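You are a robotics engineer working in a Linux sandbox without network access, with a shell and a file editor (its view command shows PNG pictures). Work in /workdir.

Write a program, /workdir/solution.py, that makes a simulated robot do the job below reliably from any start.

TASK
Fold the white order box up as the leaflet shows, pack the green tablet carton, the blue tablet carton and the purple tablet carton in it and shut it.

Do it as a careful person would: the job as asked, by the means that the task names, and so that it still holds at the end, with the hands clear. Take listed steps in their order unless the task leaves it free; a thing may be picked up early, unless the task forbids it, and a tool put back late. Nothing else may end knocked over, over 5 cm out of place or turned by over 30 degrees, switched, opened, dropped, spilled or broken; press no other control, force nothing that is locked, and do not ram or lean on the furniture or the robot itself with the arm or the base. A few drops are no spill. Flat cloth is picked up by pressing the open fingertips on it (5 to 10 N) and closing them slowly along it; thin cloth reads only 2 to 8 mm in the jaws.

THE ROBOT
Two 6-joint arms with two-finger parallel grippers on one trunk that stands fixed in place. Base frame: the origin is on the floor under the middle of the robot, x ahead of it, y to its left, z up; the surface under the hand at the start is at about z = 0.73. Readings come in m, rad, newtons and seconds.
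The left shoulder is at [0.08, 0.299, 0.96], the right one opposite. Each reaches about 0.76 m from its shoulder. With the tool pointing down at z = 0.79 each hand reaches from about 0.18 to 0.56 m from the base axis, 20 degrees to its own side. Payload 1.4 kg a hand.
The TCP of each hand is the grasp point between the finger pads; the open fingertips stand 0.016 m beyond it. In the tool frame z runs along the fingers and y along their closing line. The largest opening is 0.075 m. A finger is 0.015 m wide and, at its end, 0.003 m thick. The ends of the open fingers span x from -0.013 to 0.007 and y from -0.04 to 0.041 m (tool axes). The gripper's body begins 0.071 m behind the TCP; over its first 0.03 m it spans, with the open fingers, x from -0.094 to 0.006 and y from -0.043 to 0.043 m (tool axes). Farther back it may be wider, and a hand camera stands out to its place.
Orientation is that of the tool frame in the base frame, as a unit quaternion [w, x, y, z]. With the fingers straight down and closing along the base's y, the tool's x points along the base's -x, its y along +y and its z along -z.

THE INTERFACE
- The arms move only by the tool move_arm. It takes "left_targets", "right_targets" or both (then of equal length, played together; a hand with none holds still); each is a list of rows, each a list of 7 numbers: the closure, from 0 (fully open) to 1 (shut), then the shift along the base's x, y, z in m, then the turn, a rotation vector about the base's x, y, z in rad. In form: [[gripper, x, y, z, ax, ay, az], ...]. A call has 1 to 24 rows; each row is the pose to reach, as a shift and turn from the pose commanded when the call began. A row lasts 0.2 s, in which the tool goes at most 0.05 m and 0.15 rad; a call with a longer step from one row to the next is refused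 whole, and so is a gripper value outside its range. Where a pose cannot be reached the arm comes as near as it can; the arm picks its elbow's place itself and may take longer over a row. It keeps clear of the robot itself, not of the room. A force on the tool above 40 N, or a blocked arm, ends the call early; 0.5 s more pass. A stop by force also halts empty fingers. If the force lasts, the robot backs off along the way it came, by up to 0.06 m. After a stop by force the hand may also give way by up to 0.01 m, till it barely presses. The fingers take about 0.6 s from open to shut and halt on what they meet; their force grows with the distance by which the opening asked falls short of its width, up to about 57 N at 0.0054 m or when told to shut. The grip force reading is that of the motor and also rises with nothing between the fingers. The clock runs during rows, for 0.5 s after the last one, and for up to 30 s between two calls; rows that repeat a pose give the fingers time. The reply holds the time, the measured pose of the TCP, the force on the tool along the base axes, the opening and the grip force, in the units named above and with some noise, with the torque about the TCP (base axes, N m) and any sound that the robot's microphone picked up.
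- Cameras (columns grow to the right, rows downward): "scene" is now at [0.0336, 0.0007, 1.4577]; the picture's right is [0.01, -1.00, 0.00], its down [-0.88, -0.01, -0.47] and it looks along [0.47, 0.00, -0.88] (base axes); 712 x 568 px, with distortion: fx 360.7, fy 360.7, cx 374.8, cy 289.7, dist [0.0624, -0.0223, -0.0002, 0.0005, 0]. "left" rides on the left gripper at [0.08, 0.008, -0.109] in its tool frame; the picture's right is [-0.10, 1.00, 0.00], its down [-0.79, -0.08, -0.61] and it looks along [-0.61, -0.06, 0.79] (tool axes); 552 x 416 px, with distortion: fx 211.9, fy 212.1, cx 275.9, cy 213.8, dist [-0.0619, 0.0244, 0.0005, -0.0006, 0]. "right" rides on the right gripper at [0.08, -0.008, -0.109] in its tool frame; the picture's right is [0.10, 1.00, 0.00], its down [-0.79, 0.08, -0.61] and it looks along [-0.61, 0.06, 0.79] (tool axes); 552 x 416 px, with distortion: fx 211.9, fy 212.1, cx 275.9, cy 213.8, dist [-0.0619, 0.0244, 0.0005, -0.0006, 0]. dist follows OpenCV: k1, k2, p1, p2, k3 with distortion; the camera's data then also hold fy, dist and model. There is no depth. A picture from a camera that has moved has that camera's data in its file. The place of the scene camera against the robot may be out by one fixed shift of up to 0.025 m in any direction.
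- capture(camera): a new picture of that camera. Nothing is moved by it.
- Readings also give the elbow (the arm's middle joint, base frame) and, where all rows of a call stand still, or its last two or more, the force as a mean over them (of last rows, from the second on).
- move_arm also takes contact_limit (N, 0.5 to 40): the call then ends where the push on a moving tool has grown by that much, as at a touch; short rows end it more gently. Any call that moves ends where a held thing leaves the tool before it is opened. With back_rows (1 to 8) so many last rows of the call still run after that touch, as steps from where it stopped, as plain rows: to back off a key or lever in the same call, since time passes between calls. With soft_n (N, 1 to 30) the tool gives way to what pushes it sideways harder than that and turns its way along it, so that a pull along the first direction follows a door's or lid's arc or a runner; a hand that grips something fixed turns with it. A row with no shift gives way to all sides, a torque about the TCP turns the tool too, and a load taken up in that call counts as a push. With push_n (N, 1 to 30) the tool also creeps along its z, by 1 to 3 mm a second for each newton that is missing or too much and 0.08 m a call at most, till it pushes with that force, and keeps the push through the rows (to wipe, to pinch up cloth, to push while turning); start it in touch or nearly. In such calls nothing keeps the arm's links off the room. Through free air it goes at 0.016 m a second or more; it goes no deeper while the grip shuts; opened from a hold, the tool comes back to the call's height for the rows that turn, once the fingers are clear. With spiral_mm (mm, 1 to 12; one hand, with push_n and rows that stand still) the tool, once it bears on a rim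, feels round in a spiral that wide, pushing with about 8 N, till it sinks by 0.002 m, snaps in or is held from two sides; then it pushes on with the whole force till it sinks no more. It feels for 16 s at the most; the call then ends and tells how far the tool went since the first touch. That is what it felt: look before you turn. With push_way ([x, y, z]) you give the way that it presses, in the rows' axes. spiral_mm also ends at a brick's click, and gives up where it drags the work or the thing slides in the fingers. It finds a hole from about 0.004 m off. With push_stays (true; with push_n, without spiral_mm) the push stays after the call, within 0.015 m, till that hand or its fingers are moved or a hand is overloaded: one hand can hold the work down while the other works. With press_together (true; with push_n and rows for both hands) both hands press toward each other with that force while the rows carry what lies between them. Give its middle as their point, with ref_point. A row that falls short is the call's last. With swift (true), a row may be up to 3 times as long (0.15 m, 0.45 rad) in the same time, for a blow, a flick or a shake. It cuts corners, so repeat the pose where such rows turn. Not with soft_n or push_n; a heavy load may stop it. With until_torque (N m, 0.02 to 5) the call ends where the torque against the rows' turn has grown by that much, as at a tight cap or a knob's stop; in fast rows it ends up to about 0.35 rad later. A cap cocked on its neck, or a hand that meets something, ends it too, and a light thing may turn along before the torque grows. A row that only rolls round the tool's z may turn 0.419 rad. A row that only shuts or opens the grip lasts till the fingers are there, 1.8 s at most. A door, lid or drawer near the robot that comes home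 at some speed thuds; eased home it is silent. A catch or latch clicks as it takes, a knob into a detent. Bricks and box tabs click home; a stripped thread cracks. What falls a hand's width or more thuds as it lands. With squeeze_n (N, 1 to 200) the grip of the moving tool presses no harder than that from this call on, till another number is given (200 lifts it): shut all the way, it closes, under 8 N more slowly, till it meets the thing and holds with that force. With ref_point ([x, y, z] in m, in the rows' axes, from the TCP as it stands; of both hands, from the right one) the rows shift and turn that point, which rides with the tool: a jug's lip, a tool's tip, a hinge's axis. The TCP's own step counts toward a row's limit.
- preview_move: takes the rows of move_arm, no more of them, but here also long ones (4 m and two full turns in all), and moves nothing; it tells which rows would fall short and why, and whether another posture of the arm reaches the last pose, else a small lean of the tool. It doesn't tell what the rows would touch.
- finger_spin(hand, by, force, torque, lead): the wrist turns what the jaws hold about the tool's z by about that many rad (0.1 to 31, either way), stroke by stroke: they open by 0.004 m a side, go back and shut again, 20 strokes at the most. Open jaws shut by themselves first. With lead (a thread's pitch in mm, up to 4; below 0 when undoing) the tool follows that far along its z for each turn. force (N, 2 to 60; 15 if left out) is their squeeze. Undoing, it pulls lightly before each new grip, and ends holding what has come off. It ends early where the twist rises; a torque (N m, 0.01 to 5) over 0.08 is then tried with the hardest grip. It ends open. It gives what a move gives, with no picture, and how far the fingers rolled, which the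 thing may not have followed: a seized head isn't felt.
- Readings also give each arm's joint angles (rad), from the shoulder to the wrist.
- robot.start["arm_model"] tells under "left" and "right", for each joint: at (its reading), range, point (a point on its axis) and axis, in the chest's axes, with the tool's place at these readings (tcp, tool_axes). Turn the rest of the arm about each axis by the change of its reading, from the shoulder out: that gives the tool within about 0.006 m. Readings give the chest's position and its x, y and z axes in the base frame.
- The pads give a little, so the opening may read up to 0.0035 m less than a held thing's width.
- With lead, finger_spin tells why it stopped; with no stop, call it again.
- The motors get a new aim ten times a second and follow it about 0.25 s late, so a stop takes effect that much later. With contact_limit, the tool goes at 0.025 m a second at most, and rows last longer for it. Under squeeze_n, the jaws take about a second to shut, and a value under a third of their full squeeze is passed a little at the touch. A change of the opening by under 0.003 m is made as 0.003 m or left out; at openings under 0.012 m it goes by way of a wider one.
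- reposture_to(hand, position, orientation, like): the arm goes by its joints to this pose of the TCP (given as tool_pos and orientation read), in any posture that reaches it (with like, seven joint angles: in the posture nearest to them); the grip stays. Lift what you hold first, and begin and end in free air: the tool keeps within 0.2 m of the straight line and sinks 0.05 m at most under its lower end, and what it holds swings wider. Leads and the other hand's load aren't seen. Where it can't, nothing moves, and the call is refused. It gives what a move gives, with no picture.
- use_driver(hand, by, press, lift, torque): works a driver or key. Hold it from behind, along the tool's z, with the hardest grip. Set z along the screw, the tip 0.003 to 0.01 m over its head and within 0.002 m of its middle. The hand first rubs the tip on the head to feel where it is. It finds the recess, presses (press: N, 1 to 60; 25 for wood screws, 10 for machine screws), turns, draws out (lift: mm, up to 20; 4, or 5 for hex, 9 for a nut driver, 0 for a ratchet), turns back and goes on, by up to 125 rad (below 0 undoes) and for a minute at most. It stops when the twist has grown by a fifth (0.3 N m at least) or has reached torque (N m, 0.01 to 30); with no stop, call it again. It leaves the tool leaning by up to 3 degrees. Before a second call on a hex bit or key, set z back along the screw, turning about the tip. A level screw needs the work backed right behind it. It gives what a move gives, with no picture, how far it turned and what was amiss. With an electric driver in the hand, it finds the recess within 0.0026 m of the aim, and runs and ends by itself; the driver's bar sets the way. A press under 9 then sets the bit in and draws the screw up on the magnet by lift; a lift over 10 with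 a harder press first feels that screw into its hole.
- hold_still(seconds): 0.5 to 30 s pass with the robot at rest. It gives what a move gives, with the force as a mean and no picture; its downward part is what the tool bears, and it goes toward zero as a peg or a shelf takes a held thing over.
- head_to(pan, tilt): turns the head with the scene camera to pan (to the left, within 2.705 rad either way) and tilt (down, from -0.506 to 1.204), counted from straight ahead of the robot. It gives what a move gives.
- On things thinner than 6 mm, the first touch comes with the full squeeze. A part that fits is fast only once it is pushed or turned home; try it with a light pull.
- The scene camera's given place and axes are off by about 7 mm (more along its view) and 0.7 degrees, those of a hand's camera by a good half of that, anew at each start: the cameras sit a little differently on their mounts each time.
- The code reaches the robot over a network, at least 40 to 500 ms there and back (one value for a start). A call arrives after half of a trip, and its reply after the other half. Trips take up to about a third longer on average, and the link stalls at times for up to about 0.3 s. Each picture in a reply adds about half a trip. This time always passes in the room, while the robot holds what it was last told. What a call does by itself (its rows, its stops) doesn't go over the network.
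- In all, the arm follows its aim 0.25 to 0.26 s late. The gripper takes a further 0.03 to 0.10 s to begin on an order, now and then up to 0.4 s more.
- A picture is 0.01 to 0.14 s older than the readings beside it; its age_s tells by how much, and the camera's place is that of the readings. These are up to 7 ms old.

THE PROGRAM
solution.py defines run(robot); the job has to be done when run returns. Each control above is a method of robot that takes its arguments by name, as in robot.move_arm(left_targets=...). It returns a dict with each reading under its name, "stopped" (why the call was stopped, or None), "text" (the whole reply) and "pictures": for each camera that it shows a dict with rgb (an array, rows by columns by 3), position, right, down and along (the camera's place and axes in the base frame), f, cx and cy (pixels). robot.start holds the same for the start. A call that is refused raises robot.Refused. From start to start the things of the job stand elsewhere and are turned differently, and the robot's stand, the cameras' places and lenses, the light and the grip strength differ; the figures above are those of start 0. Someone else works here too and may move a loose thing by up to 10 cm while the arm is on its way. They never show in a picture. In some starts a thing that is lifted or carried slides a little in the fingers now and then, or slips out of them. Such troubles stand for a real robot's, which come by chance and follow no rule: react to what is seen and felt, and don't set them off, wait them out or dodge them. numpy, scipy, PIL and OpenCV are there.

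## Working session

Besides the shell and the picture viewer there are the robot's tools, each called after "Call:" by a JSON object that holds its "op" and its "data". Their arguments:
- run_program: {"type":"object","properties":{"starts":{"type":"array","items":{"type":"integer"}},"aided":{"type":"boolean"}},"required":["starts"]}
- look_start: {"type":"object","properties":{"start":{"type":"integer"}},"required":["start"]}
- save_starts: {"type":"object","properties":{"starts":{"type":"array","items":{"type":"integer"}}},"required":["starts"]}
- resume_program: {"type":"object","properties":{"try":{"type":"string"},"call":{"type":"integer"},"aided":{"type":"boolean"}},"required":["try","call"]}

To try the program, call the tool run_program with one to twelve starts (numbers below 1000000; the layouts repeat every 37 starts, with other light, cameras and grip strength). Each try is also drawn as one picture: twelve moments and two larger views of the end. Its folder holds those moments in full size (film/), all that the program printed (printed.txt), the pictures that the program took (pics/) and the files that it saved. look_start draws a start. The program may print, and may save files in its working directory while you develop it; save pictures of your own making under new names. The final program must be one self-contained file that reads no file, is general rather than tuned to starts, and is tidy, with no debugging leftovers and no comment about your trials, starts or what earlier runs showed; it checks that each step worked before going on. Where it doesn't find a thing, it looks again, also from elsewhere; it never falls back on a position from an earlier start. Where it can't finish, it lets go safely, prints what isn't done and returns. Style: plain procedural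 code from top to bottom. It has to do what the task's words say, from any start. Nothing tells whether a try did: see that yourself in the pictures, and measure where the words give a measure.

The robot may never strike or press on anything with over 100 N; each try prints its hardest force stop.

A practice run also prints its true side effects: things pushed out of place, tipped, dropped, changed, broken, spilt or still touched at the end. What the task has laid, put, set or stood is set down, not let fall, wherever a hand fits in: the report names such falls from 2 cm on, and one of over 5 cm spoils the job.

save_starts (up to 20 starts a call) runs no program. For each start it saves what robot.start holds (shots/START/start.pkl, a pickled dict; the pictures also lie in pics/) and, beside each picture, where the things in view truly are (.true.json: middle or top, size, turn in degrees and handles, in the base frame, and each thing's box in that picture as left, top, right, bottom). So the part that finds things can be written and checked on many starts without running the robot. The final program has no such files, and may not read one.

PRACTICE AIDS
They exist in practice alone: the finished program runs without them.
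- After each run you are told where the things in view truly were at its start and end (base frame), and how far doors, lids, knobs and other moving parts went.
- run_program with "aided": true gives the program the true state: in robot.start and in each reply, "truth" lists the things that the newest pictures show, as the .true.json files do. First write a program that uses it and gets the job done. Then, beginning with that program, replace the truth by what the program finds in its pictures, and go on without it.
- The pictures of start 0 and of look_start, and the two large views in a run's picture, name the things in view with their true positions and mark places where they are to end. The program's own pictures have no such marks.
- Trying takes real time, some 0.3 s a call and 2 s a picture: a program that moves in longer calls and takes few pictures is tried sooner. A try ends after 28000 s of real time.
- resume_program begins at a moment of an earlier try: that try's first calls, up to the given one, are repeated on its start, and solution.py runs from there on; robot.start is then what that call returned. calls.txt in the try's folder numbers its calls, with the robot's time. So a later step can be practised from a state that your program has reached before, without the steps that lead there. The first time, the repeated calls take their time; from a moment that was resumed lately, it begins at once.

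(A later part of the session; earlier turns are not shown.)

```bash
cd /workdir && cat c1.py
```

```text
"""Fold the white order box, pack the three tablet cartons in it and shut it."""
from types import SimpleNamespace

import cv2
import numpy as np
from scipy.spatial.transform import Rotation

S = SimpleNamespace()          # everything that the program knows at the moment
HANDS = ('left', 'right')
TABLE = 0.73
UP = np.array([0, 0, 1.0])


class Stuck(Exception):
    """The job can't go on; the text says what isn't done."""


class Halted(Exception):
    """A move ended before its last waypoint."""


def sind(a):
    return np.sin(np.radians(a))


def cosd(a):
    return np.cos(np.radians(a))


def dot(a, b):
    return (a * b).sum(-1)


def turn(vector):
    return Rotation.from_rotvec(vector).as_matrix()


def turn_vector(R):
    return Rotation.from_matrix(R).as_rotvec()


def about(axis, degrees):
    return turn(np.multiply.outer(np.radians(degrees), axis))


def wrap(degrees):
    return (degrees + 180) % 360 - 180


def other(hand):
    return HANDS[1 - HANDS.index(hand)]


# ---------------------------------------------------------------- the arms

SHOULDER = {'left': np.array([0.06, 0.3, 0.96]), 'right': np.array([0.06, -0.3, 0.96])}
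UPPER_ARM, FOREARM, ELBOW_BEND, HAND_LINK = 0.264, np.hypot(0.06, 0.245), np.arctan2(0.06, 0.245), 0.074
WRIST = np.array([0.044, 0, 0.1662])       # from the wrist to the TCP, tool axes
TIP = np.array([0, 0, 0.016])
DOWN = np.diag([-1.0, 1, -1])
JOINT_LOW = np.array([-2.5, -1.536, 0.3, -1.536, -1.536, -2.06])
JOINT_HIGH = np.array([2.5, 2.06, 3.05, 1.536, 1.536, 2.06])
JOINT_STIFFNESS = np.array([80, 80, 80, 10, 10, 10.0])
OPEN = 75.0                                # jaw openings are in mm


def joints_for(hand, p, R):
    """The six joint angles that put the TCP at p, R (any number of poses at once)."""
    z = R[..., 2]
    wrist = p - R @ WRIST - SHOULDER[hand]
    swing = np.arctan2(wrist[..., 1], wrist[..., 0])
    out = np.stack([np.cos(swing), np.sin(swing), 0 * swing], -1)
    pitch = np.arctan2(dot(z, out), z[..., 2]) % (2 * np.pi)
    axis = np.cos(pitch)[..., None] * out - np.sin(pitch)[..., None] * UP
    far = dot(wrist, out) - 0.02 - HAND_LINK * np.sin(pitch)
    high = wrist[..., 2] - HAND_LINK * np.cos(pitch)
    bend = np.arccos(np.clip((far ** 2 + high ** 2 - UPPER_ARM ** 2 - FOREARM ** 2) / (2 * UPPER_ARM * FOREARM), -1, 1))
    lift = np.arctan2(far, high) - np.arctan2(FOREARM * np.sin(bend), UPPER_ARM + FOREARM * np.cos(bend))
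    elbow = bend + ELBOW_BEND
    sideways = -np.arcsin(np.clip(dot(z, np.cross(UP, out)), -1, 1))
    roll = np.arctan2(dot(R[..., 0], np.cross(z, axis)), dot(R[..., 0], axis))
    return np.stack([swing, lift, elbow, pitch - lift - elbow, sideways, roll], -1)


def pose_for(hand, q):
    """The TCP's position, axes and Jacobian at the joint angles q."""
    out = np.array([np.cos(q[0]), np.sin(q[0]), 0])
    side = np.cross(UP, out)
    pitch = q[1] + q[2] + q[3]
    upper, fore, link, axis = (np.sin(a) * out + np.cos(a) * UP
                               for a in (q[1], q[1] + q[2] - ELBOW_BEND, pitch, pitch + np.pi / 2))
    z = np.cos(q[4]) * link - np.sin(q[4]) * side
    x = np.cos(q[5]) * axis + np.sin(q[5]) * np.cross(z, axis)
    R = np.stack([x, np.cross(z, x), z], 1)
    points = np.cumsum([SHOULDER[hand], 0.02 * out, UPPER_ARM * upper, FOREARM * fore, HAND_LINK * link, 0 * out], 0)
    p = points[5] + R @ WRIST
    axes = np.array([UP, side, side, side, axis, z])
    return p, R, np.vstack([np.cross(axes, p - points).T, axes.T])


def joint_margin(q):
    return np.minimum((q - JOINT_LOW) * [1, 1, 0.25, 1, 1, 1], JOINT_HIGH - q).min(-1)


def spheres(hand, p, R, opening):
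    """Centres and radii of spheres that cover the fingers (the first six), the hand and the forearm."""
    y = opening / 2000
    own = [(x, s * (y + dy), z, r) for x, dy, z, r in
           ((-0.001, 0.002, 0.009, 0.008), (-0.012, 0.005, -0.015, 0.016), (-0.028, 0.004, -0.05, 0.028)) for s in (1, -1)]
    own += [(x, s * 0.02, -0.09, 0.032) for x in (-0.068, -0.02) for s in (1, -1)]
    own = np.array(own + [(-0.044, 0, -0.125, 0.036), (-0.044, 0, -0.166, 0.04), (0.085, 0, -0.118, 0.032), (0.035, 0, -0.115, 0.022)])
    centres = p[..., None, :] + np.einsum('...ij,kj->...ki', R, own[:, :3])
    q = joints_for(hand, p, R)
    out = np.stack([np.cos(q[..., 0]), np.sin(q[..., 0]), 0 * q[..., 0]], -1)
    pitch = q[..., 1:4].sum(-1)
    link, axis, fore = (np.sin(a)[..., None] * out + np.cos(a)[..., None] * UP
                        for a in (pitch, pitch + np.pi / 2, q[..., 1] + q[..., 2] - ELBOW_BEND))
    wrist = centres[..., 11, :]
    arm = [wrist - 0.04 * axis] + [wrist - HAND_LINK * link - back * fore for back in (0, 0.06, 0.12, 0.18)]
    return np.concatenate([centres, np.stack(arm, -2)], -2), np.r_[own[:, 3], 0.038, 0.042, 0.04, 0.04, 0.04]


def gap(first, second):
    (a, ra), (b, rb) = first, second
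    return (np.linalg.norm(a[..., :, None, :] - b[..., None, :, :], axis=-1) - ra[:, None] - rb).min((-1, -2))


def read_pose(hand):
    R = Rotation.from_quat(np.roll(S.reply[hand + '_orientation'], -1)).as_matrix()
    return np.array(S.reply[hand + '_tool_pos']), R


def read_joints(hand):
    return joints_for(hand, *read_pose(hand))


def joint_error(hand):
    """How far the joints truly are from their readings, as far as the pictures have told."""
    return S.mean[ARM[hand]].reshape(2, 6).sum(0)


def pose(hand):
    return pose_for(hand, read_joints(hand) + joint_error(hand))[:2]


def opening(hand):
    return S.reply[hand + '_grip_width'] * 1000


def waypoint(point, R, jaws, force=(0, 0, 0), at=TIP):
    """The tool's point `at` is to be at `point` and to push with `force` there."""
    lever = R @ at
    return SimpleNamespace(p=point - lever, R=R, jaws=jaws, load=np.r_[force, np.cross(lever, force)])


def changed(w, **new):
    return SimpleNamespace(**{**vars(w), **new})


def forget_aim(hand):
    S.sent[hand] = read_pose(hand)
    S.last_q[hand] = read_joints(hand)
    p, R = pose(hand)
    S.aim[hand] = changed(S.aim[hand], p=p, R=R, load=np.zeros(6))


def steps_between(a, b, count):
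    swing = turn_vector(b.R @ a.R.T)
    return [changed(b, p=a.p + (b.p - a.p) * k, R=turn(swing * k) @ a.R, load=a.load + (b.load - a.load) * k)
            for k in np.arange(1, count + 1) / count]


def step_count(a, b, step, swing, push=np.inf):
    load = np.linalg.norm((b.load - a.load) * [1, 1, 0.6, 10, 10, 10])
    return 1 + int(max(np.linalg.norm(b.p - a.p) / step, np.linalg.norm(turn_vector(b.R @ a.R.T)) / swing, load / push))


def command_for(hand, w):
    """The pose to ask for so that the soft joints bring the tool to w and push as w says."""
    q = joints_for(hand, w.p, w.R) - joint_error(hand)
    S.heading[hand] = np.clip(S.heading[hand] + (q - S.last_q[hand]) / 0.001, -1, 1)
    S.last_q[hand] = q
    sag, friction = S.lag[hand].T
    q = q + sag + friction * S.heading[hand] + pose_for(hand, q)[2].T @ w.load / JOINT_STIFFNESS
    p, R = pose_for(hand, np.clip(q, JOINT_LOW + 0.005, JOINT_HIGH - 0.005))[:2]
    return changed(w, p=p, R=R, aim=w)


def learn_lag(hand, before):
    """After a free move: update each joint's sag and friction from how far it stayed behind."""
    q, asked = read_joints(hand), joints_for(hand, *S.sent[hand])
    for j, heading in enumerate(S.heading[hand]):
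        P = S.lag_cov[hand][j] = S.lag_cov[hand][j] + np.diag([0.0015, 0.001]) ** 2
        if abs(heading) > 0.99 and ((q[j] - before[j]) * heading > 0.002 or (S.last_q[hand][j] - q[j]) * heading > 0):
            H = np.array([1, heading])
            gain = P @ H / (H @ P @ H + 0.002 ** 2)
            S.lag[hand][j] += gain * (asked[j] - q[j] - H @ S.lag[hand][j])
            S.lag_cov[hand][j] = P - np.outer(gain, H @ P)


def move(paths, step=0.025, swing=0.1, free=False, **options):
    """Lead the hands through their waypoints together."""
    before = {hand: read_joints(hand) for hand in paths}
    aim = {hand: S.aim[hand] for hand in paths}
    sent = {hand: changed(aim[hand], p=S.sent[hand][0], R=S.sent[hand][1]) for hand in paths}
    rows = {hand: [] for hand in paths}
    for targets in zip(*paths.values()):
        count = max(step_count(aim[hand], w, step, swing, 4) for hand, w in zip(paths, targets))
        for steps in zip(*(steps_between(aim[hand], w, count) for hand, w in zip(paths, targets))):
            asked = {hand: command_for(hand, w) for hand, w in zip(paths, steps)}
            parts = max(step_count(sent[hand], asked[hand], 0.048, 0.145) for hand in paths)
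            for hand in paths:
                rows[hand] += steps_between(sent[hand], asked[hand], parts)
            sent = asked
        aim = dict(zip(paths, targets))
    for first in range(0, max(map(len, rows.values())), 24):
        call = {hand + '_targets': [np.r_[np.clip(1 - w.jaws / OPEN, 0, 1), w.p - S.sent[hand][0],
                                          turn_vector(w.R @ S.sent[hand][1].T)].tolist()
                                    for w in rows[hand][first:first + 24]] for hand in paths}
        S.reply = S.robot.move_arm(**call, **options)
        for hand in paths:
            last = rows[hand][first:first + 24][-1]
            S.sent[hand], S.aim[hand] = (last.p, last.R), last.aim
        short = [hand for hand in HANDS if S.reply['stopped'] or hand + ' hand out of reach' in S.reply['text']]
        for hand in short:
            forget_aim(hand)
        if short:
            raise Halted(S.reply['stopped'] or 'out of reach')
    if free:
        for hand in paths:
            learn_lag(hand, before[hand])


def go(hand, *path, **options):
    move({hand: path}, **options)


def wait(seconds=0.5):
    S.reply = S.robot.hold_still(seconds=seconds)


def settle(hand, tolerance=0.0015):
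    """Take out what the joints' friction left of the last free move."""
    for _ in range(2):
        if np.linalg.norm(pose(hand)[0] - S.aim[hand].p) > tolerance:
            S.last_q[hand] = read_joints(hand)
            go(hand, S.aim[hand], free=True)


def raised(w, height, **new):
    return changed(w, p=w.p + height * UP, load=np.zeros(6), **new)
```

```bash
cd /workdir && cat c2.py
```

```text
# ---------------------------------------------------------------- the box's shape

def mirrored(outline):
    return [(-x, y) for x, y in outline[::-1]]


def symmetric(half):
    return half + mirrored(half)


CARD = 0.003
SIDE = [(86.5, -53.3), (127.2, -53.3), (127.2, 53.3), (86.5, 53.3)]
FRONT_EAR = [(88.7, -53.3), (88.7, -105.5), (115, -105.5), (125, -86), (125, -53.3)]
BACK_EAR = [(125.2, 53.3), (125.2, 79), (115, 99.3), (88.9, 99.3), (88.9, 53.3)]
WING = [(82, 101), (88, 102.7), (94, 106.3), (101, 113.7), (108.5, 125), (115, 139), (115, 179.3), (82, 192.3)]
SLOT = [(29.4, -52), (29.4, -48), (65, -48), (65, -52)]
SLOTS = [SLOT, mirrored(SLOT)]
# Each panel on the flat blank (mm; x to the box's right, y toward the lid):
# what it hangs on, a point of its crease, the way from the crease into it, and its outline.
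PANELS = {
    'floor': (None, (0, 0), (0, 1), symmetric([(86.5, -56.5), (86.5, 56.5)])),
    'right side': ('floor', (86.5, 0), (1, 0), SIDE),
    'left side': ('floor', (-86.5, 0), (-1, 0), mirrored(SIDE)),
    'right front ear': ('right side', (107, -53.3), (0, -1), FRONT_EAR),
    'left front ear': ('left side', (-107, -53.3), (0, -1), mirrored(FRONT_EAR)),
    'right back ear': ('right side', (107, 53.3), (0, 1), BACK_EAR),
    'left back ear': ('left side', (-107, 53.3), (0, 1), mirrored(BACK_EAR)),
    'front wall': ('floor', (0, -56.5), (0, -1), symmetric([(86.5, -97.6), (86.5, -56.5)])),
    'wall top': ('front wall', (0, -97.6), (0, -1), symmetric([(83.3, -104.4), (83.3, -97.6)])),
    'inner wall': ('wall top', (0, -104.4), (0, -1), symmetric(
        [(29.5, -142.2), (31, -145.3), (63.5, -145.3), (65, -142.2), (80.5, -142.2), (83.2, -104.4)])),
    'back wall': ('floor', (0, 56.5), (0, 1), symmetric([(86.5, 56.5), (86.5, 96.5), (82, 97.6)])),
    'lid': ('back wall', (0, 97.6), (0, 1), symmetric([(82, 97.6), (82, 199), (76.5, 200.6)])),
    'right lid wing': ('lid', (82, 159), (1, 0), WING),
    'left lid wing': ('lid', (-82, 159), (-1, 0), mirrored(WING)),
    'lid flap': ('lid', (0, 200.6), (0, 1), symmetric([(76.5, 200.6), (65.5, 233.3)])),
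}
NAMES = list(PANELS)

# One Kalman filter holds the box (x, y, turn and the 14 fold angles), the error of the scene camera
# and, for each arm, the lasting and the momentary errors of its joints.
BOX, SCENE = slice(0, 17), slice(17, 23)
ARM = {'left': slice(23, 35), 'right': slice(35, 47)}
FOLD = {name: 2 + i for i, name in enumerate(NAMES) if i}


def angle(name):
    return S.mean[FOLD[name]]


def expect(index, value, spread):
    """Replace what the filter holds at index by a new guess."""
    index = np.arange(len(S.mean))[index].reshape(-1)
    S.mean[index] = value
    S.cov[index, :] = S.cov[:, index] = 0
    S.cov[index, index] = np.square(spread)


def loosen(shift, degrees):
    """The box may have slid by about so much."""
    S.cov[:3, :3] += np.diag([shift, shift, degrees]) ** 2


def panel_frames(box):
    """For each panel, the turn and the shift that take the flat blank to where it is."""
    R, t = [about(UP, box[2])], [np.array([box[0], box[1], TABLE + CARD / 2])]
    for fold, (parent, crease, (x, y), _) in zip(box[3:], list(PANELS.values())[1:]):
        j, crease = NAMES.index(parent), np.array([*crease, 0]) / 1000
        K = np.array([[0, 0, -x], [0, 0, -y], [x, y, 0]])
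        F = np.eye(3) + sind(fold) * K + (1 - cosd(fold)) * K @ K
        R.append(R[j] @ F)
        t.append(t[j] + R[j] @ (crease - F @ crease))
    return np.array(R), np.array(t)


def panel_corners(box):
    return [np.c_[np.array(panel[3]) / 1000, np.zeros(len(panel[3]))] @ R.T + t
            for panel, R, t in zip(PANELS.values(), *panel_frames(box))]


def cut_edge_points():
    """Points along all cut edges of the blank: panel number, x, y and the outward direction."""
    points = []
    for k, panel in enumerate(PANELS.values()):
        others = [np.float32(PANELS[name][3]) for name in NAMES if name != NAMES[k]]
        for outline in [panel[3]] + (SLOTS if k == 0 else []):
            for a, b in zip(np.array(outline, float), np.roll(outline, -1, 0)):
                length = np.linalg.norm(b - a)
                out = (b - a)[::-1] * [1, -1] / length
                count = int(length / 4 + 0.5)
                for p in a + np.outer((np.arange(count) + 0.5) / count, b - a):
                    if all(cv2.pointPolygonTest(o, tuple(p + 0.7 * out), False) <= 0 for o in others):
                        points.append((k, *p / 1000, *out))
    return np.array(points)


EDGE = cut_edge_points()
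OWNER = EDGE[:, 0].astype(int)


def inside(outline, p):
    a = np.array(outline) / 1000
    b = np.roll(a, -1, 0)
    x, y = p[:, :1], p[:, 1:2]
    crossing = a[:, 0] + (y - a[:, 1]) * (b[:, 0] - a[:, 0]) / (b[:, 1] - a[:, 1] + 1e-12)
    return (((a[:, 1] > y) != (b[:, 1] > y)) & (x < crossing)).sum(1) % 2 == 1


def ray_hits(eye, points, R, t):
    """For each panel, where the rays from the eye to the points meet it: 1 at the point, inf if missed."""
    hits = np.full((len(R), len(points)), np.inf)
    for k, panel in enumerate(PANELS.values()):
        start, way = (eye - t[k]) @ R[k], (points - eye) @ R[k]
        share = (np.sign(start[2]) * CARD / 2 - start[2]) / (way[:, 2] + 1e-12)
        p = start + share[:, None] * way
        met = (share > 0) & inside(panel[3], p)
        if k == 0:
            met &= ~inside(SLOTS[0], p) & ~inside(SLOTS[1], p)
        hits[k, met] = share[met]
    return hits


# ---------------------------------------------------------------- pictures

def project(view, points):
    d = (points - view.at) @ view.R
    x, y = np.moveaxis(d[..., :2] / np.maximum(d[..., 2:], 1e-3), -1, 0)
    k1, k2, p1, p2, k3 = view.dist
    r = np.minimum(x * x + y * y, 3)
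    s = 1 + r * (k1 + r * (k2 + r * k3))
    uv = np.stack([x * s + 2 * p1 * x * y + p2 * (r + 2 * x * x), y * s + p1 * (r + 2 * y * y) + 2 * p2 * x * y], -1)
    return uv * view.focal + view.middle


def sample(image, uv):
    flat = np.clip(uv.reshape(-1, uv.shape[-2], 2), -9999, 9999).astype(np.float32)
    return cv2.remap(image, flat[..., 0], flat[..., 1], cv2.INTER_LINEAR).reshape(uv.shape[:-1] + image.shape[2:])


def nudged(view, nudge):
    R = turn(nudge[3:])
    return changed(view, at=view.pivot + nudge[:3] + R @ (view.at - view.pivot), R=R @ view.R, pivot=view.pivot + nudge[:3])


def develop(picture):
    """A picture as brightness, warmth of colour and a mask of what the dark robot doesn't hide."""
    u, _, v = np.linalg.svd(np.array([picture['right'], picture['down'], picture['along']], float).T)
    rgb = cv2.GaussianBlur(picture['rgb'].astype(np.float32), (0, 0), 0.7) + 6
    light = np.log(rgb.mean(2))
    dark = cv2.morphologyEx(np.uint8(light < np.percentile(light, 90) - 0.95), cv2.MORPH_OPEN, np.ones((5, 5)))
    at = np.array(picture['position'], float)
    return SimpleNamespace(at=at, pivot=at, R=u @ v, dist=picture['dist'], focal=np.array([picture['f'], picture['fy']]),
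                           middle=np.array([picture['cx'], picture['cy']]), rgb=rgb, light=light,
                           warm=np.log(rgb[..., 0] / rgb[..., 2]), seen=1 - np.float32(cv2.dilate(dark, np.ones((7, 7)))))


# The outline of a fingertip as its hand's camera sees it: a point (mm; y from the pad outward)
# and a direction out of the finger, in tool axes.
FINGERTIP = np.array([(x, 0.3, z, 0, -1, 0) for x, z in ((4, 16), (1, 16), (-2, 16), (-4.5, 16), (-7.5, 14), (-10, 11.5))]
                     + [(7, y, z, 0, 1, 0.3) for y, z in ((2.8, 13), (3.4, 10), (4.1, 6), (4.8, 2), (5.6, -3), (6.6, -8))]
                     + [(6.6, 1.7, 15.4, 0.8, 0, 0.6)] * 3) / 1000
MOUNT_SHIFTS = np.stack(np.meshgrid(*[np.arange(-9, 9.1, 0.6) / 1000] * 3), -1).reshape(-1, 3)


def mount_shift(hand, view, p, R):
    """Where the camera truly sits on the hand (read at p, R), from where its pictures show the open fingertips."""
    if opening(hand) > OPEN - 0.5 and S.mount_looks[hand] < 8:
        tips = np.vstack([(FINGERTIP + [0, OPEN / 2000, 0, 0, 0, 0]) * [1, s, 1, 1, s, 1] for s in (1, -1)])
        outside, within = (sample(view.light, project(view, (tips[:, :3] + s * tips[:, 3:] - MOUNT_SHIFTS[:, None]) @ R.T + p))
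                           for s in (0.9, -0.9))
        S.mount_score[hand] += np.clip(outside - within, -1, 1).sum(1)
        S.mount_looks[hand] += 1
    score = S.mount_score[hand] / max(S.mount_looks[hand], 1) - dot(MOUNT_SHIFTS, MOUNT_SHIFTS) / 0.015 ** 2
    weight = np.exp((score - score.max()) * 2)
    return weight @ MOUNT_SHIFTS / weight.sum()


def picture(camera):
    """A new picture, placed as well as is known, and how the filter's state moves that camera."""
    wait()
    view = develop(S.robot.capture(camera=camera)['pictures'][camera])
    link = np.zeros((23, len(S.mean)))
    link[:17, BOX] = np.eye(17)
    if camera == 'scene':
        link[17:, SCENE] = np.eye(6)
        return changed(nudged(view, S.mean[SCENE]), link=link, camera=camera)
    p, R = read_pose(camera)
    mount_at, mount_R = S.mount.setdefault(camera, ((view.at - p) @ R, R.T @ view.R))
    R = view.R @ mount_R.T
    p = view.at - R @ mount_at
    mount_at = mount_at + mount_shift(camera, view, p, R)
    expect(slice(ARM[camera].start + 6, ARM[camera].stop), 0, np.radians([0.15, 0.15, 0.2, 0.35, 0.35, 0.3]))
    p, R, J = pose_for(camera, joints_for(camera, p, R) + joint_error(camera))
    link[17:, ARM[camera]] = np.hstack([J, J])
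    return changed(view, at=p + R @ mount_at, pivot=p, R=R @ mount_R, link=link, camera=camera)


def visible(view, points):
    d = (points - view.at) @ view.R
    return (np.hypot(d[..., 0], d[..., 1]) < 1.7 * d[..., 2]) & (sample(view.seen, project(view, points)) > 0.99)


def ground_grid(centre, reach, step):
    x, y = np.meshgrid(*[c + np.arange(-round(reach / step), round(reach / step) + 1) * step for c in centre[:2]], indexing='ij')
    return np.stack([x, y, np.full_like(x, TABLE)], -1)


def add_whiteness(view, box):
    """Rate each pixel from 0 (as warm as the table, or dark) to 1 (as neutral as the card)."""
    ground = ground_grid(box, 0.26, 0.008).reshape(-1, 3)
    ground = ground[visible(view, ground) & (np.hypot(*(ground[:, :2] - box[:2]).T) < 0.26)]
    if len(ground) < 50:
        view.white = 0 * view.light
        return
    warm, light = (sample(image, project(view, ground)) for image in (view.warm, view.light))
    bright = light > np.percentile(light, 90) - 0.5
    table = np.percentile(warm[bright], 93)
    for _ in range(3):
        table = np.median(warm[bright & (warm > table - 0.09)])
    card = bright & (warm < table - 0.13) & (warm > table - 0.42)
    card = np.median(warm[card]) if card.sum() > 20 else table - 0.25
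    lit = np.clip((view.light - np.percentile(light, 80) + 1.1) / 0.5, 0, 1)
    view.white = np.float32(np.clip((table - view.warm) / (table - card), 0, 1) * lit)
    view.levels = table, card


def edge_places(box, face):
    R, t = panel_frames(box)
    return np.einsum('nij,nj->ni', R[OWNER], np.c_[EDGE[:, 1:3], face * CARD / 2]) + t[OWNER]


def contour(view, box):
    """The cut edges as the view would show them: pixel, direction across and how much each counts."""
    R, t = panel_frames(box)
    face = np.sign(dot(view.at - t, R[:, :, 2]))[OWNER]
    points = edge_places(box, face)
    normal = R[OWNER, :, 2]
    out = np.einsum('nij,nj->ni', R[OWNER, :, :2], EDGE[:, 3:])
    uv = project(view, points)
    along = project(view, points + 0.001 * np.cross(normal, out)) - uv
    size = np.linalg.norm(along, axis=1)
    across = along[:, ::-1] * [1, -1] / (size[:, None] + 1e-9)
    spread = dot(project(view, points + 0.001 * out) - uv, across)
    across *= np.sign(spread)[:, None]
    beside = points + out * (0.0015 / np.maximum(abs(spread), 0.3))[:, None]
    hits = ray_hits(view.at, np.vstack([points, beside]), R, t)
    hits[np.tile(OWNER, 2), np.arange(2 * len(points))] = np.inf
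    before, behind = hits.min(0).reshape(2, -1)
    cut_shows = dot(project(view, points - (face * CARD)[:, None] * normal) - uv, across) > 0.8
    weight = ((before > 0.985) & visible(view, points)) * np.minimum(size * 4, 3) / 3
    return SimpleNamespace(uv=uv, across=across, face=face, weight=weight, plain=np.isinf(behind) | cut_shows)


def edge_strength(view, edges, reach, span):
    """How much the picture looks like each edge at each offset across it."""
    offsets = np.arange(-reach - span, reach + span + 0.01, 0.5)
    lines = edges.uv[:, None] + offsets[:, None] * edges.across[:, None]
    m = int(2 * span)
    kernel = np.r_[np.ones(m), 0, -np.ones(m)][None] / m
    white, light = (cv2.filter2D(sample(image, lines), -1, kernel)[:, m:-m] for image in (view.white, view.light))
    clear = cv2.erode(np.float32(sample(view.seen, lines) > 0.99), np.ones((1, 2 * m + 1)))[:, m:-m]
    shade = np.where(edges.plain, 0.5, 1)[:, None] * np.minimum(abs(light) * 4, 0.6)
    return offsets[m:-m], np.maximum(white, shade) * clear


def agreement(view, box, reach=1):
    """For each edge point, its weight and how well the picture bears it out."""
    edges = contour(view, box)
    return edges.weight, np.minimum(edge_strength(view, edges, reach, 1.5)[1].max(1), 0.5) * 2


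def fit(view, guess, prior, reaches):
    """Pull the box and the camera (17 + 6 numbers) from the guess onto the edges in the picture."""
    start = np.r_[S.mean[BOX], np.zeros(6)]
    state = np.r_[guess, np.zeros(23 - len(guess))]
    probes = np.r_[1e-4, 1e-4, np.full(15, 0.05), np.full(3, 1e-4), np.full(3, 5e-4)]
    for reach in reaches:
        edges = contour(nudged(view, state[17:]), state[BOX])
        offsets, strength = edge_strength(view, edges, reach, max(1.5, reach // 5))
        J = np.stack([dot(project(nudged(view, s[17:]), edge_places(s[BOX], edges.face)) - edges.uv, edges.across)
                      for s in state + np.diag(probes)], 1) / probes
        change = np.zeros(23)
        for width in np.maximum(reach * np.array([0.7, 0.5, 0.35, 0.25]), 0.8):
            vote = np.maximum(strength - 0.12, 0) ** 2 * np.exp(-0.5 * ((offsets - (J @ change)[:, None]) / width) ** 2)
            total = vote.sum(1)
            weighted = J.T * edges.weight * total / (total + 0.15) / (width ** 2 + 1) / 3
            information = weighted @ J
            pull = np.linalg.solve(np.eye(23) + information @ prior,
                                   weighted @ (vote @ offsets / (total + 1e-9) + J @ (state - start)))
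            change = start + prior @ pull - state
        state = state + change
    weight, match = agreement(nudged(view, state[17:]), state[BOX])
    return SimpleNamespace(state=state, pull=pull, information=information, quality=weight @ match / (weight.sum() + 10),
                           score=weight @ (match - 0.4))


def search(view, reach, turns):
    """The pose near the expected one at which the box's outline best covers the white in the picture."""
    step, box = 0.004, S.mean[BOX]
    ground = ground_grid(box, reach + 0.28, step)
    white = np.float32((2 * sample(view.white, project(view, ground)) - 1) * visible(view, ground))
    best = (-np.inf, box)
    for degrees in turns:
        turned = box + degrees * np.eye(17)[2]
        shape = np.zeros((141, 141), np.uint8)
        for corners in panel_corners(turned):
            shadow = view.at + (corners - view.at) * (view.at[2] - TABLE) / np.maximum(view.at[2] - corners[:, 2:], 0.02)
            cv2.fillPoly(shape, [np.int32(((shadow[:, 1::-1] - box[1::-1]) / step + 70) * 16)], 1, shift=4)
        rim = np.ones((7, 7))
        pattern = 2.0 * shape - cv2.dilate(shape, rim) - 0.7 * cv2.erode(shape, rim)
        scores = cv2.matchTemplate(white, np.float32(pattern), cv2.TM_CCORR)
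        shift = np.array(np.unravel_index(scores.argmax(), scores.shape)) - (len(scores) - 1) / 2
        if scores.max() > best[0]:
            best = (scores.max(), turned + np.r_[shift * step, np.zeros(15)])
    return best[1]


def scan(view, box, direction, values):
    """The box with the fold (a direction in its state) set to the value that the picture bears out best."""
    base = box - direction * (box @ (direction > 0))
    scores = []
    for value in values:
        weight, match = agreement(view, base + direction * value, 2)
        scores.append(weight @ (match - 0.4))
    return base + direction * values[np.argmax(scores)]


def believe(view, result):
    """Take a fit into the filter; gives the view with its camera put right."""
    spread = S.cov @ view.link.T
    S.mean = S.mean + spread @ result.pull
    S.cov = S.cov - spread @ np.linalg.solve(np.eye(23) + result.information @ view.link @ spread, result.information) @ spread.T
    S.cov = (S.cov + S.cov.T) / 2
    if view.camera != 'scene':
        p, R = pose(view.camera)
        S.aim[view.camera] = changed(S.aim[view.camera], p=p, R=R)
    return nudged(view, result.state[17:])


def fold_direction(name):
    direction = np.zeros(17)
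    if name == 'hem':
        direction[[FOLD['wall top'], FOLD['inner wall']]] = 0.6, 0.4
    else:
        direction[FOLD[name]] = 1
    return direction


def look(camera, unsure=None, reach=0.03, turns=range(-12, 13, 3)):
    """Update the box from a new picture; `unsure` names folds with the range in which each may lie.

    Gives the view, or None if the box isn't seen near where it was expected.
    """
    view = picture(camera)
    add_whiteness(view, S.mean[BOX])
    loosen(0.0005, 0.2)
    S.cov[3:17, 3:17] += np.diag(S.mean[3:17] > 3) * 0.7 ** 2
    prior = view.link @ S.cov @ view.link.T
    results = [fit(view, guess, prior, (12, 8, 4, 3, 2)) for guess in (S.mean[BOX], search(view, reach, turns))]
    result = max(results, key=lambda r: r.score)
    for name, (low, high) in (unsure or {}).items():
        direction = fold_direction(name)
        box = scan(nudged(view, result.state[17:]), result.state[BOX], direction, np.arange(low, high + 1, 3))
        for index in np.flatnonzero(direction):
            expect(index, box[index], 10)
        result = fit(view, np.r_[box, result.state[17:]], view.link @ S.cov @ view.link.T, (6, 4, 3, 2))
    S.quality = result.quality
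    return believe(view, result) if result.quality > 0.5 else None


def wake(robot):
    S.robot, S.reply = robot, robot.start
    S.mean, S.cov = np.zeros(47), np.zeros((47, 47))
    expect(SCENE, 0, [0.012] * 3 + [0.009] * 3)
    S.sent, S.aim, S.last_q, S.heading, S.lag, S.lag_cov, S.mount, S.mount_score, S.mount_looks = ({} for _ in range(9))
    for hand in HANDS:
        # The joints may be off by degrees, but in such a way that the TCP is off by millimetres only.
        J = pose_for(hand, joints_for(hand, SHOULDER[hand] * [6, 0.4, 0.85], DOWN))[2][:3]
        information = np.diag(np.radians([1, 2.5, 2.5, 2.5, 1.8, 3.5]) ** -2) + J.T @ J / 0.005 ** 2
        lasting = slice(ARM[hand].start, ARM[hand].start + 6)
        S.cov[lasting, lasting] = np.linalg.inv(information)
        S.aim[hand] = waypoint(UP, DOWN, min(opening(hand), OPEN))
        forget_aim(hand)
        S.heading[hand] = np.zeros(6)
        S.lag[hand] = np.array([[0, friction] for friction in (0.004, 0.02, 0.014, 0.018, 0.012, 0.012)])
        S.lag_cov[hand] = np.array([np.diag([0.004, 0.005]) ** 2] * 6)
        S.mount_score[hand], S.mount_looks[hand] = np.zeros(len(MOUNT_SHIFTS)), 0
```

```bash
cd /workdir && cat c3.py; cat dev.py; cat m2.py; cat mk.py
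```

```text
# ---------------------------------------------------------------- getting about

REST = {hand: waypoint(np.array([0.27, 0.38 * s, 0.91]), about(UP, 15 * s) @ DOWN, OPEN) for hand, s in zip(HANDS, (1, -1))}


def travel(hand, goal, clear=0.83):
    """Bring a free hand to the goal: up until the fingertips are at the height `clear`, across and down."""
    def lifted(w):
        w = raised(w, max(0, clear - (w.p + w.R @ TIP)[2]))
        return np.clip(joints_for(hand, w.p, w.R), JOINT_LOW + 0.06, JOINT_HIGH - 0.06)

    start, end = lifted(S.aim[hand]), lifted(goal)
    path = []
    for share in np.linspace(0, 1, 2 + int(abs(end - start).max() / 0.13)):
        p, R = pose_for(hand, start + (end - start) * share)[:2]
        path.append(changed(raised(goal, 0), p=p, R=R, jaws=goal.jaws if share else S.aim[hand].jaws))
    go(hand, *path, goal, step=0.04, swing=0.14, free=True, squeeze_n=200)


def rest(hand):
    if np.linalg.norm(S.aim[hand].p - REST[hand].p) > 0.03:
        travel(hand, REST[hand])


def let_go(hand):
    """After a halt: open the jaws where they are and draw the hand back along its fingers."""
    for _ in range(3):
        try:
            forget_aim(hand)
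            here = changed(S.aim[hand], jaws=min(opening(hand) + 25, OPEN) if opening(hand) > 2 else 0)
            go(hand, here, here, changed(here, p=here.p + 0.015 * UP - 0.035 * here.R[:, 2]), squeeze_n=200)
            return
        except Halted:
            pass


def on_box(box, x, y, z):
    """The point that lies x, y mm from the middle of the box's floor and z mm over the table."""
    return np.array([box[0], box[1], TABLE]) + about(UP, box[2]) @ np.array([x, y, z]) / 1000


def tool_axes(z, x):
    x = x - z * (x @ z)
    x = x / np.linalg.norm(x)
    return np.stack([x, np.cross(z, x), z], 1)


def crease_frame(box, crease, way, facing):
    """A vertical plane across a crease: its origin, the way outward, and the way to the hand's camera."""
    out = about(UP, box[2]) @ np.array([*way, 0])
    return SimpleNamespace(origin=on_box(box, *crease, 0), out=out, along=facing * np.cross(UP, out))


def straddle(frame, r, z, tilt, jaws, finger=0, force=(0, 0), bears=None, squeeze=0):
    """The jaws across a crease, with one fingertip (1 outer, -1 inner) r mm outward and z mm over the table.

    A positive tilt leans the hand inward. The force (outward, up) acts on that fingertip, or at `bears`
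    between the two; the jaws are told to shut by `squeeze` mm more than they can.
    """
    R = tool_axes(sind(tilt) * frame.out - cosd(tilt) * UP, frame.along)
    half = R[:, 1] * np.sign(R[:, 1] @ frame.out) * jaws / 2000
    middle = frame.origin + (r * frame.out + z * UP) / 1000 - finger * half
    lever = (finger if bears is None else bears) * half
    return waypoint(middle + lever, R, jaws - squeeze, force[0] * frame.out + force[1] * UP, TIP + lever @ R)


def fingertip(hand, frame, finger):
    """Where one fingertip is in a crease's plane (mm outward, mm up)."""
    p, R = pose(hand)
    tip = p + R @ TIP + finger * R[:, 1] * np.sign(R[:, 1] @ frame.out) * opening(hand) / 2000 - frame.origin
    return np.array([tip @ frame.out, tip[2]]) * 1000


def tilt_now(hand, frame):
    return np.degrees(np.arcsin(pose(hand)[1][:, 2] @ frame.out))


# ---------------------------------------------------------------- folding a flap with one hand

# crease, way outward, width (mm), the hand's tilt, the angle to fold it to, and the angle that it has to keep
FLAPS = {
    'right side': ((86.5, 0), (1, 0), 40.7, 32, 150, 66),
    'left side': ((-86.5, 0), (-1, 0), 40.7, 32, 150, 66),
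    'hem': ((0, -101), (0, -1), 41.2, 28, 0, 17),
    'right lid wing': ((82, 159), (1, 0), 33, 26, 180, 84),
    'left lid wing': ((-82, 159), (-1, 0), 33, 26, 180, 84),
    'lid flap': ((0, 200.6), (0, 1), 32.7, 26, 180, 84),
}
PRESS = 17.0


def flap_angle(name):
    return angle('wall top') + angle('inner wall') if name == 'hem' else angle(name)


def over_flap(box, name, facing):
    crease, way, width = FLAPS[name][:3]
    return straddle(crease_frame(box, crease, way, facing), 10, 55, 0, OPEN)


def pinch_flap(hand, name, facing):
    """One stroke: the inner finger holds the card down while the outer one takes the flap's edge up."""
    crease, way, width, top, final, _ = FLAPS[name]
    frame = crease_frame(S.mean[BOX], crease, way, facing)
    start = max(flap_angle(name), 0)
    flat = width * sind(start) < 8
    inner = -min(69 - width * cosd(start), width + 9)
    level = -2.5 if flat else 0
    go(hand, straddle(frame, inner, 11, level, OPEN, -1), free=True, squeeze_n=200)
    settle(hand)
    go(hand, straddle(frame, inner, 3, level, OPEN, -1),
       straddle(frame, inner, 3, level, OPEN, -1, (0, -PRESS), 0.1 if flat else -1), step=0.005)
    inner, height = fingertip(hand, frame, -1)
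    note('down', round(inner, 1), round(height, 1), 'outer', fingertip(hand, frame, 1).round(1), 'tilt', round(tilt_now(hand, frame), 1))
    force = (-4, -PRESS)
    path = []
    if flat:
        level = tilt_now(hand, frame) - 0.3
        span = width * cosd(start) - inner
        path = [straddle(frame, inner, height, level, span, -1, force, -0.5, 7)] * 4
    for i, tilt in enumerate(np.linspace(level, top, 6)[1:]):
        reach = -inner - (0.8 * i if flat else 0)
        lead = np.degrees(np.arcsin(min(1, max(width * sind(start) - 3, 1) / width + reach * sind(tilt) / width)))
        span = width * cosd(lead) + reach * cosd(tilt)
        path.append(straddle(frame, -reach, height, tilt, span, -1, force, squeeze=7 if flat else 3))
    go(hand, *path, swing=0.14, squeeze_n=22 if flat else 12)
    note('tilted', name, round(opening(hand)), round(span), fingertip(hand, frame, -1).round(1))
    if lead > 33 and final:
        over = min(final, 158)
        flush = -inner * cosd(top) + 1.5
        last = (1.5 + 1.5 * cosd(over) - inner * sind(over)) / sind(over - top)
        for jaws, squeeze in ((flush, 16), (last, 28)):
            go(hand, *[straddle(frame, inner, height, top, w, -1, force)
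                       for w in np.linspace(opening(hand), jaws, 2 + int(abs(opening(hand) - jaws) / 4))[1:]], squeeze_n=squeeze)
            note('closed', name, round(opening(hand)), round(jaws), fingertip(hand, frame, -1).round(1))
        if final > over:
            last = max(last, 18)
            low = np.degrees(np.arcsin(3 / last))
            go(hand, *[straddle(frame, inner, height, low, last, -1, (0, -PRESS), 0.2)] * 2)
            note('flattened', name, fingertip(hand, frame, -1).round(1), fingertip(hand, frame, 1).round(1))
            go(hand, straddle(frame, inner, height, top, last, -1, (0, -PRESS)))
    inner = fingertip(hand, frame, -1)[0]
    go(hand, *[straddle(frame, inner, height, top, w, -1, (0, -PRESS)) for w in np.linspace(opening(hand), OPEN, 5)[1:]],
       straddle(frame, inner, height, 10, OPEN, -1, (0, -PRESS)), squeeze_n=200)
    inner = fingertip(hand, frame, -1)[0]
    go(hand, straddle(frame, inner, height, 10, OPEN, -1), straddle(frame, inner, 25, 10, OPEN, -1))
    loosen(0.004, 1.5)


def fold_flap(hand, name, facing):
    travel(hand, over_flap(S.mean[BOX], name, facing))
    look(hand)
    for _ in range(8):
        try:
            pinch_flap(hand, name, facing)
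        except Halted:
            let_go(hand)
            loosen(0.01, 3)
        go(hand, over_flap(S.mean[BOX], name, facing), free=True)
        look(hand, {name: (0, 105)})
        if flap_angle(name) >= FLAPS[name][5]:
            return


# ---------------------------------------------------------------- moving the box by a wall

WALLS = {'right side': ((86.5, 0), (1, 0)), 'left side': ((-86.5, 0), (-1, 0)), 'front wall': ((0, -53), (0, -1))}


def wall_grip(box, name, facing, z, jaws, r=0):
    return straddle(crease_frame(box, *WALLS[name], facing), r, z, 0, jaws)


def between(box, goal, share):
    return box[:3] + (goal[:3] - box[:3]) * share


def slide_box(hand, name, facing, goal):
    """Take the box by a standing wall and slide it to the goal (x, y, turn)."""
    lean = 40 * cosd(angle(name)) / 2
    travel(hand, wall_grip(S.mean[BOX], name, facing, 60, OPEN, lean))
    look(hand)
    box = S.mean[BOX].copy()
    go(hand, wall_grip(box, name, facing, 60, 45, lean), wall_grip(box, name, facing, 17, 45, lean), free=True)
    go(hand, wall_grip(box, name, facing, 17, 0), squeeze_n=40)
    wait(1)
    note('gripped', name, opening(hand))
    goal = box[:3] if goal is None else goal
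    count = 1 + int(max(abs(goal[2] - box[2]) / 6, np.linalg.norm(goal[:2] - box[:2]) / 0.015))
    go(hand, *[wall_grip(between(box, goal, k / count), name, facing, 18, 0) for k in range(1, count + 1)],
       wall_grip(goal, name, facing, 17, 0))
    go(hand, *[wall_grip(goal, name, facing, 17, 45, lean)] * 3, wall_grip(goal, name, facing, 60, 45, lean),
       wall_grip(goal, name, facing, 60, OPEN, lean), squeeze_n=200)
    expect(slice(0, 3), goal, [0.006, 0.006, 3])
    look(hand)


# ---------------------------------------------------------------- ears and front, with one hand holding the floor down

def hold_path(box, end, side):
    """The way of the holding hand onto the floor at one end (1 back, -1 front); its camera is at that side (1 right)."""
    frame = crease_frame(box, (15 * side, 0), (0, end), -side * end)
    return [straddle(frame, 45, 60, -35, 0), straddle(frame, 27, 14, -35, 0), straddle(frame, 25, 4, -35, 0),
            straddle(frame, 25, 4, -35, 0, force=(0, -15))]


def hold_down(hand, end, side):
    travel(hand, changed(hold_path(S.mean[BOX], end, side)[0], jaws=OPEN))
    look(hand)
    path = hold_path(S.mean[BOX], end, side)
    go(hand, path[0], path[0], path[1], free=True)
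    go(hand, *path[2:], step=0.005)
    loosen(0.002, 0.7)


def lift_off(hand, end, side):
    go(hand, *hold_path(S.mean[BOX], end, side)[2::-1])
    loosen(0.003, 1)


def ear_name(end, which):
    return ('right ' if which > 0 else 'left ') + ('back' if end > 0 else 'front') + ' ear'


def ear_pose(box, end, which, fold, z=3, press=0, wide=0):
    """One fingertip is the pivot on the flat card while the other is behind the ear (end: 1 back, which: 1 right)."""
    pivot = np.array([which * 35, end * 83])
    behind = 1.5 + 4 * (fold > 60) + wide
    push = np.array([which * (86.5 - 34 * sind(fold) + behind * cosd(fold)), end * (53.3 + 34 * cosd(fold) + behind * sind(fold))])
    span = np.linalg.norm(push - pivot)
    way = about(UP, which * end * np.degrees(np.arcsin(6 / span)))[:2, :2] @ (push - pivot) / span
    frame = crease_frame(box, pivot, way, -which * end)
    return straddle(frame, 0, z, 5 if fold < 20 else 3, min(np.sqrt(span ** 2 - 36), OPEN), -1, (0, -press))


def fold_ear(hand, end, which):
    name = ear_name(end, which)
    travel(hand, ear_pose(S.mean[BOX], end, which, 0, 55, wide=25))
    look(hand)
    box = S.mean[BOX]
    go(hand, ear_pose(box, end, which, 0, 55, wide=25), ear_pose(box, end, which, 0, 11, wide=25), free=True)
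    go(hand, ear_pose(box, end, which, 0, wide=25), ear_pose(box, end, which, 0, 3, 14, wide=25), step=0.005)
    for fold in (0, 30, 60, 90, 120, 140, 160):
        go(hand, ear_pose(box, end, which, fold - 15, 3, 14), ear_pose(box, end, which, fold, 3, 14), step=0.005, swing=0.06)
        note(fold, name, PANELS[name][0], round(opening(hand)))
    go(hand, *[ear_pose(box, end, which, fold, 3, 14) for fold in (140, 120, 100, 80)], ear_pose(box, end, which, 70),
       ear_pose(box, end, which, 70, 55), ear_pose(box, end, which, 0, 55, wide=25))
    loosen(0.003, 1.5)
    look(hand, {name: (0, 105)})


def front_path(box, side):
    """The fingers get under the hem, push the wall up, roll the hem over and pinch it against the wall."""
    frame = crease_frame(box, (15 * side, -56.5), (0, -1), side)
    return [straddle(frame, r, z, tilt, jaws, -1, force) for r, z, tilt, jaws, *force in (
        (100, 50, -40, 0, 0, 0), (98, 4, -40, 0, 0, 0), (76, 4, -40, 0, 0, 0), (68, 22, -40, 0, -1.5, 1), (55, 47, -38, 0, -2, 1),
        (33, 66, -36, 30, -2.2, 0.3), (14, 73, -34, 52, -2.4, 0), (-3, 72, -34, 55, -2.5, -1.4), (-15, 65, -34, 55, -2.2, -2.5),
        (-23, 54, -36, 50, -2, -3.6), (-26, 42, -34, 43, -1.5, -4.5), (-25, 31, -26, 37, -1, -4.5), (-24, 23, -15, 31, -1, -4),
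        (-18, 17, -6, 22, -1.5, -3), (-8.5, 15, 0, 11, -2, -2))]


def follow(hand, path):
    """Go through the waypoints one by one, each time adding to the next what the soft arm lacked at the last."""
    offset = np.zeros(3)
    for w in path:
        go(hand, changed(w, p=w.p + offset), step=0.012)
        note(((w.p - pose(hand)[0]) * 1000).round(), round(opening(hand)), np.round(S.reply[hand+'_contact_force']), tangles())
        offset = np.clip(offset + 0.6 * (w.p - pose(hand)[0]), -0.012, 0.012)


def fold_front(hand, side):
    travel(hand, changed(front_path(S.mean[BOX], side)[0], jaws=OPEN))
    look(hand)
    path = front_path(S.mean[BOX], side)
    go(hand, path[0], path[0], path[1], free=True)
    follow(hand, path[2:])
    go(hand, *[changed(path[-1], jaws=0)] * 4)
    note(round(opening(hand)), tangles())
    mark('pinched')
    go(hand, *[raised(path[-1], 0, jaws=40)] * 3, raised(path[-1], 0.055, jaws=40), raised(path[-1], 0.055, jaws=OPEN))
    note(tangles())


import sys, pickle, time, traceback
np.set_printoptions(precision=4,suppress=True,linewidth=200)
OUT=open('log.txt','w'); LOG=[]; TRUTH={}; RESUME=None
#RES
AB=dict(zip(NAMES[1:],'Rs Ls Rfe Lfe Rbe Lbe fw wt iw bw lid Rw Lw fl'.split()))
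def log(*a): print(*a,file=OUT,flush=True)
def tr(n): return tr('wall top')+tr('inner wall') if n=='hem' else round(TRUTH[n]['now']) if n in TRUTH else 0
def tangles(): return ' '.join(f'{a}{tr(n)}' for n,a in AB.items() if abs(tr(n))>1)
def note(*a): log('     ',*[f'{x}={tr(x)}' if isinstance(x,str) and (x in AB or x=='hem') else x for x in a])
def snap(): return pickle.dumps({k:(v if k!='mount_score' else {h:np.float16(x-x.max()) for h,x in v.items()}) for k,v in vars(S).items() if k not in('robot','reply')})
def mark(tag=''): LOG.append(dict(what='mark',tag=tag,t=S.reply['t'],call=S.robot.n,snap=snap(),truth=dict(TRUTH))); log('== MARK',tag,'call',S.robot.n,'t',S.reply['t'],S.mean[:3].round(3),tangles())
class Spy:
    def __init__(s,r): s.r=r; s.start=r.start; s.Refused=r.Refused; s.n=0; s.last=None; s.take(r.start)
    def take(s,r):
        for t in r.get('truth') or []: TRUTH[t['name'].replace('white order box','').strip() or 'box']=t
    def __getattr__(s,name):
        def call(**k):
            r=getattr(s.r,name)(**k); s.n+=1; s.take(r)
            LOG.append(dict(what=name,call=s.n,args=k,tr={n:tr(n) for n in AB},**{a:b for a,b in r.items() if a not in('pictures','truth')}))
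            if name=='move_arm':
                extra=[l[:150] for l in r['text'].split('\n') if not l.startswith(('stops so far','stopped','t:','left_','right_','chest','head','left joints','right joints'))]
                msg=((r['stopped'] or '')[:90],extra)
                if (msg[0] or extra) and str(msg)[:50]!=s.last: log('   !!',s.n,r['t'],*msg)
                s.last=str(msg)[:50]
            return r
        return call
_cf=command_for
def command_for(hand,w):
    q=joints_for(hand,w.p,w.R)-joint_error(hand)
    if joint_margin(q)<0 and getattr(Spy,'warned',0)!=S.robot.n: Spy.warned=S.robot.n; log('   RANGE',S.robot.n,hand,q.round(2))
    return _cf(hand,w)
_look=look
def look(camera,*a,**k):
    pre=(S.mean.copy(),S.cov.copy()); v=_look(camera,*a,**k); b=TRUTH.get('box')
    err='' if not b else 'err %s'%np.r_[(S.mean[:2]-b['centre'][:2])*1000,wrap(S.mean[2]-b['yaw'])].round()
    log('  look',S.robot.n,camera[0],'q%.2f'%S.quality,err or S.mean[:3].round(3),' '.join(f'{s}{angle(n):.0f}'+(f'/{tr(n)}' if b and abs(angle(n)-tr(n))>3 else '') for n,s in AB.items() if max(abs(angle(n)),abs(tr(n)))>2))
    LOG.append(dict(what='look',call=S.robot.n,camera=camera,a=a,k=k,pre=pre,post=S.mean.copy(),q=S.quality,view=v and {x:getattr(v,x) for x in('at','R','pivot')},mount=dict(S.mount),truth=dict(TRUTH)))
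    return v
def run(robot):
    wake(Spy(robot))
    if RESUME:
        d=pickle.loads(RESUME[0]); d['mount_score']={h:np.float64(x) for h,x in d['mount_score'].items()}; vars(S).update(d); S.robot.n=RESUME[1]; TRUTH.update({**RESUME[2],**TRUTH})
    try: main(RESUME and RESUME[3])
    except Exception: log('Error '+' < '.join(f'{f.name}:{f.lineno}' for f in traceback.extract_tb(sys.exc_info()[2])[::-1])+' '+repr(sys.exc_info()[1])[:200])
    finally: log('END',S.reply['t'],tangles()); pickle.dump(LOG,open('log.pkl','wb'))
def main(tag):
    if not tag:
        for h in HANDS: rest(h)
        S.reply=S.robot.head_to(pan=0,tilt=1.05)
        expect(slice(0,3),[.4,0,0],[.3,.3,180]); look('scene',reach=.25,turns=range(-180,180,4))
        for h in HANDS: picture(h)
        fold_flap('left','left side',1); rest('left'); fold_flap('right','right side',-1); rest('right'); mark('sides'); tag='sides'
    if tag=='sides':
        slide_box('left','right side',-1,np.array([.37,.08,-180]))
        for which in(1,-1): fold_ear('left',1,which)
        fold_flap('left','hem',1)
        rest('left'); mark('back ears'); tag='back ears'
    if tag=='back ears':
        slide_box('right','right side',1,np.array([.37,-.07,-180]))
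        for which in(1,-1): fold_ear('right',-1,which)
        mark('front ears'); tag='front ears'
    if tag=='front ears':
        slide_box('right','left side',-1,None)
        slide_box('right','right side',1,np.array([.39,0,-180]))
        hold_down('right',1,1); mark('held'); tag='held'
    if tag=='held':
        fold_front('left',1); lift_off('right',1,1); mark('front')
        rest('right'); rest('left'); look('scene')
import sys,pickle,py_compile,glob
# mk.py main.py [try marktag] -> builds solution.py (dev); with try+tag embeds the state at that mark and prints the call number
s=''.join(open(f).read() for f in sorted(glob.glob('c[0-9].py'))+['dev.py',sys.argv[1]])
if len(sys.argv)>2:
    d=glob.glob('runs/'+sys.argv[2]+'*')[0]; m=[r for r in pickle.load(open(d+'/log.pkl','rb')) if r['what']=='mark' and r['tag']==sys.argv[3]][-1]
    s=s.replace('#RES','RESUME='+repr((m['snap'],m['call'],m['truth'],m['tag']))); print('resume',d,'call',m['call'],'t',m['t'],[l.strip()[:60] for l in open(d+'/calls.txt') if l.split()[0].strip(':.')==str(m['call'])])
open('solution.py','w').write(s); py_compile.compile('solution.py',doraise=True)
```

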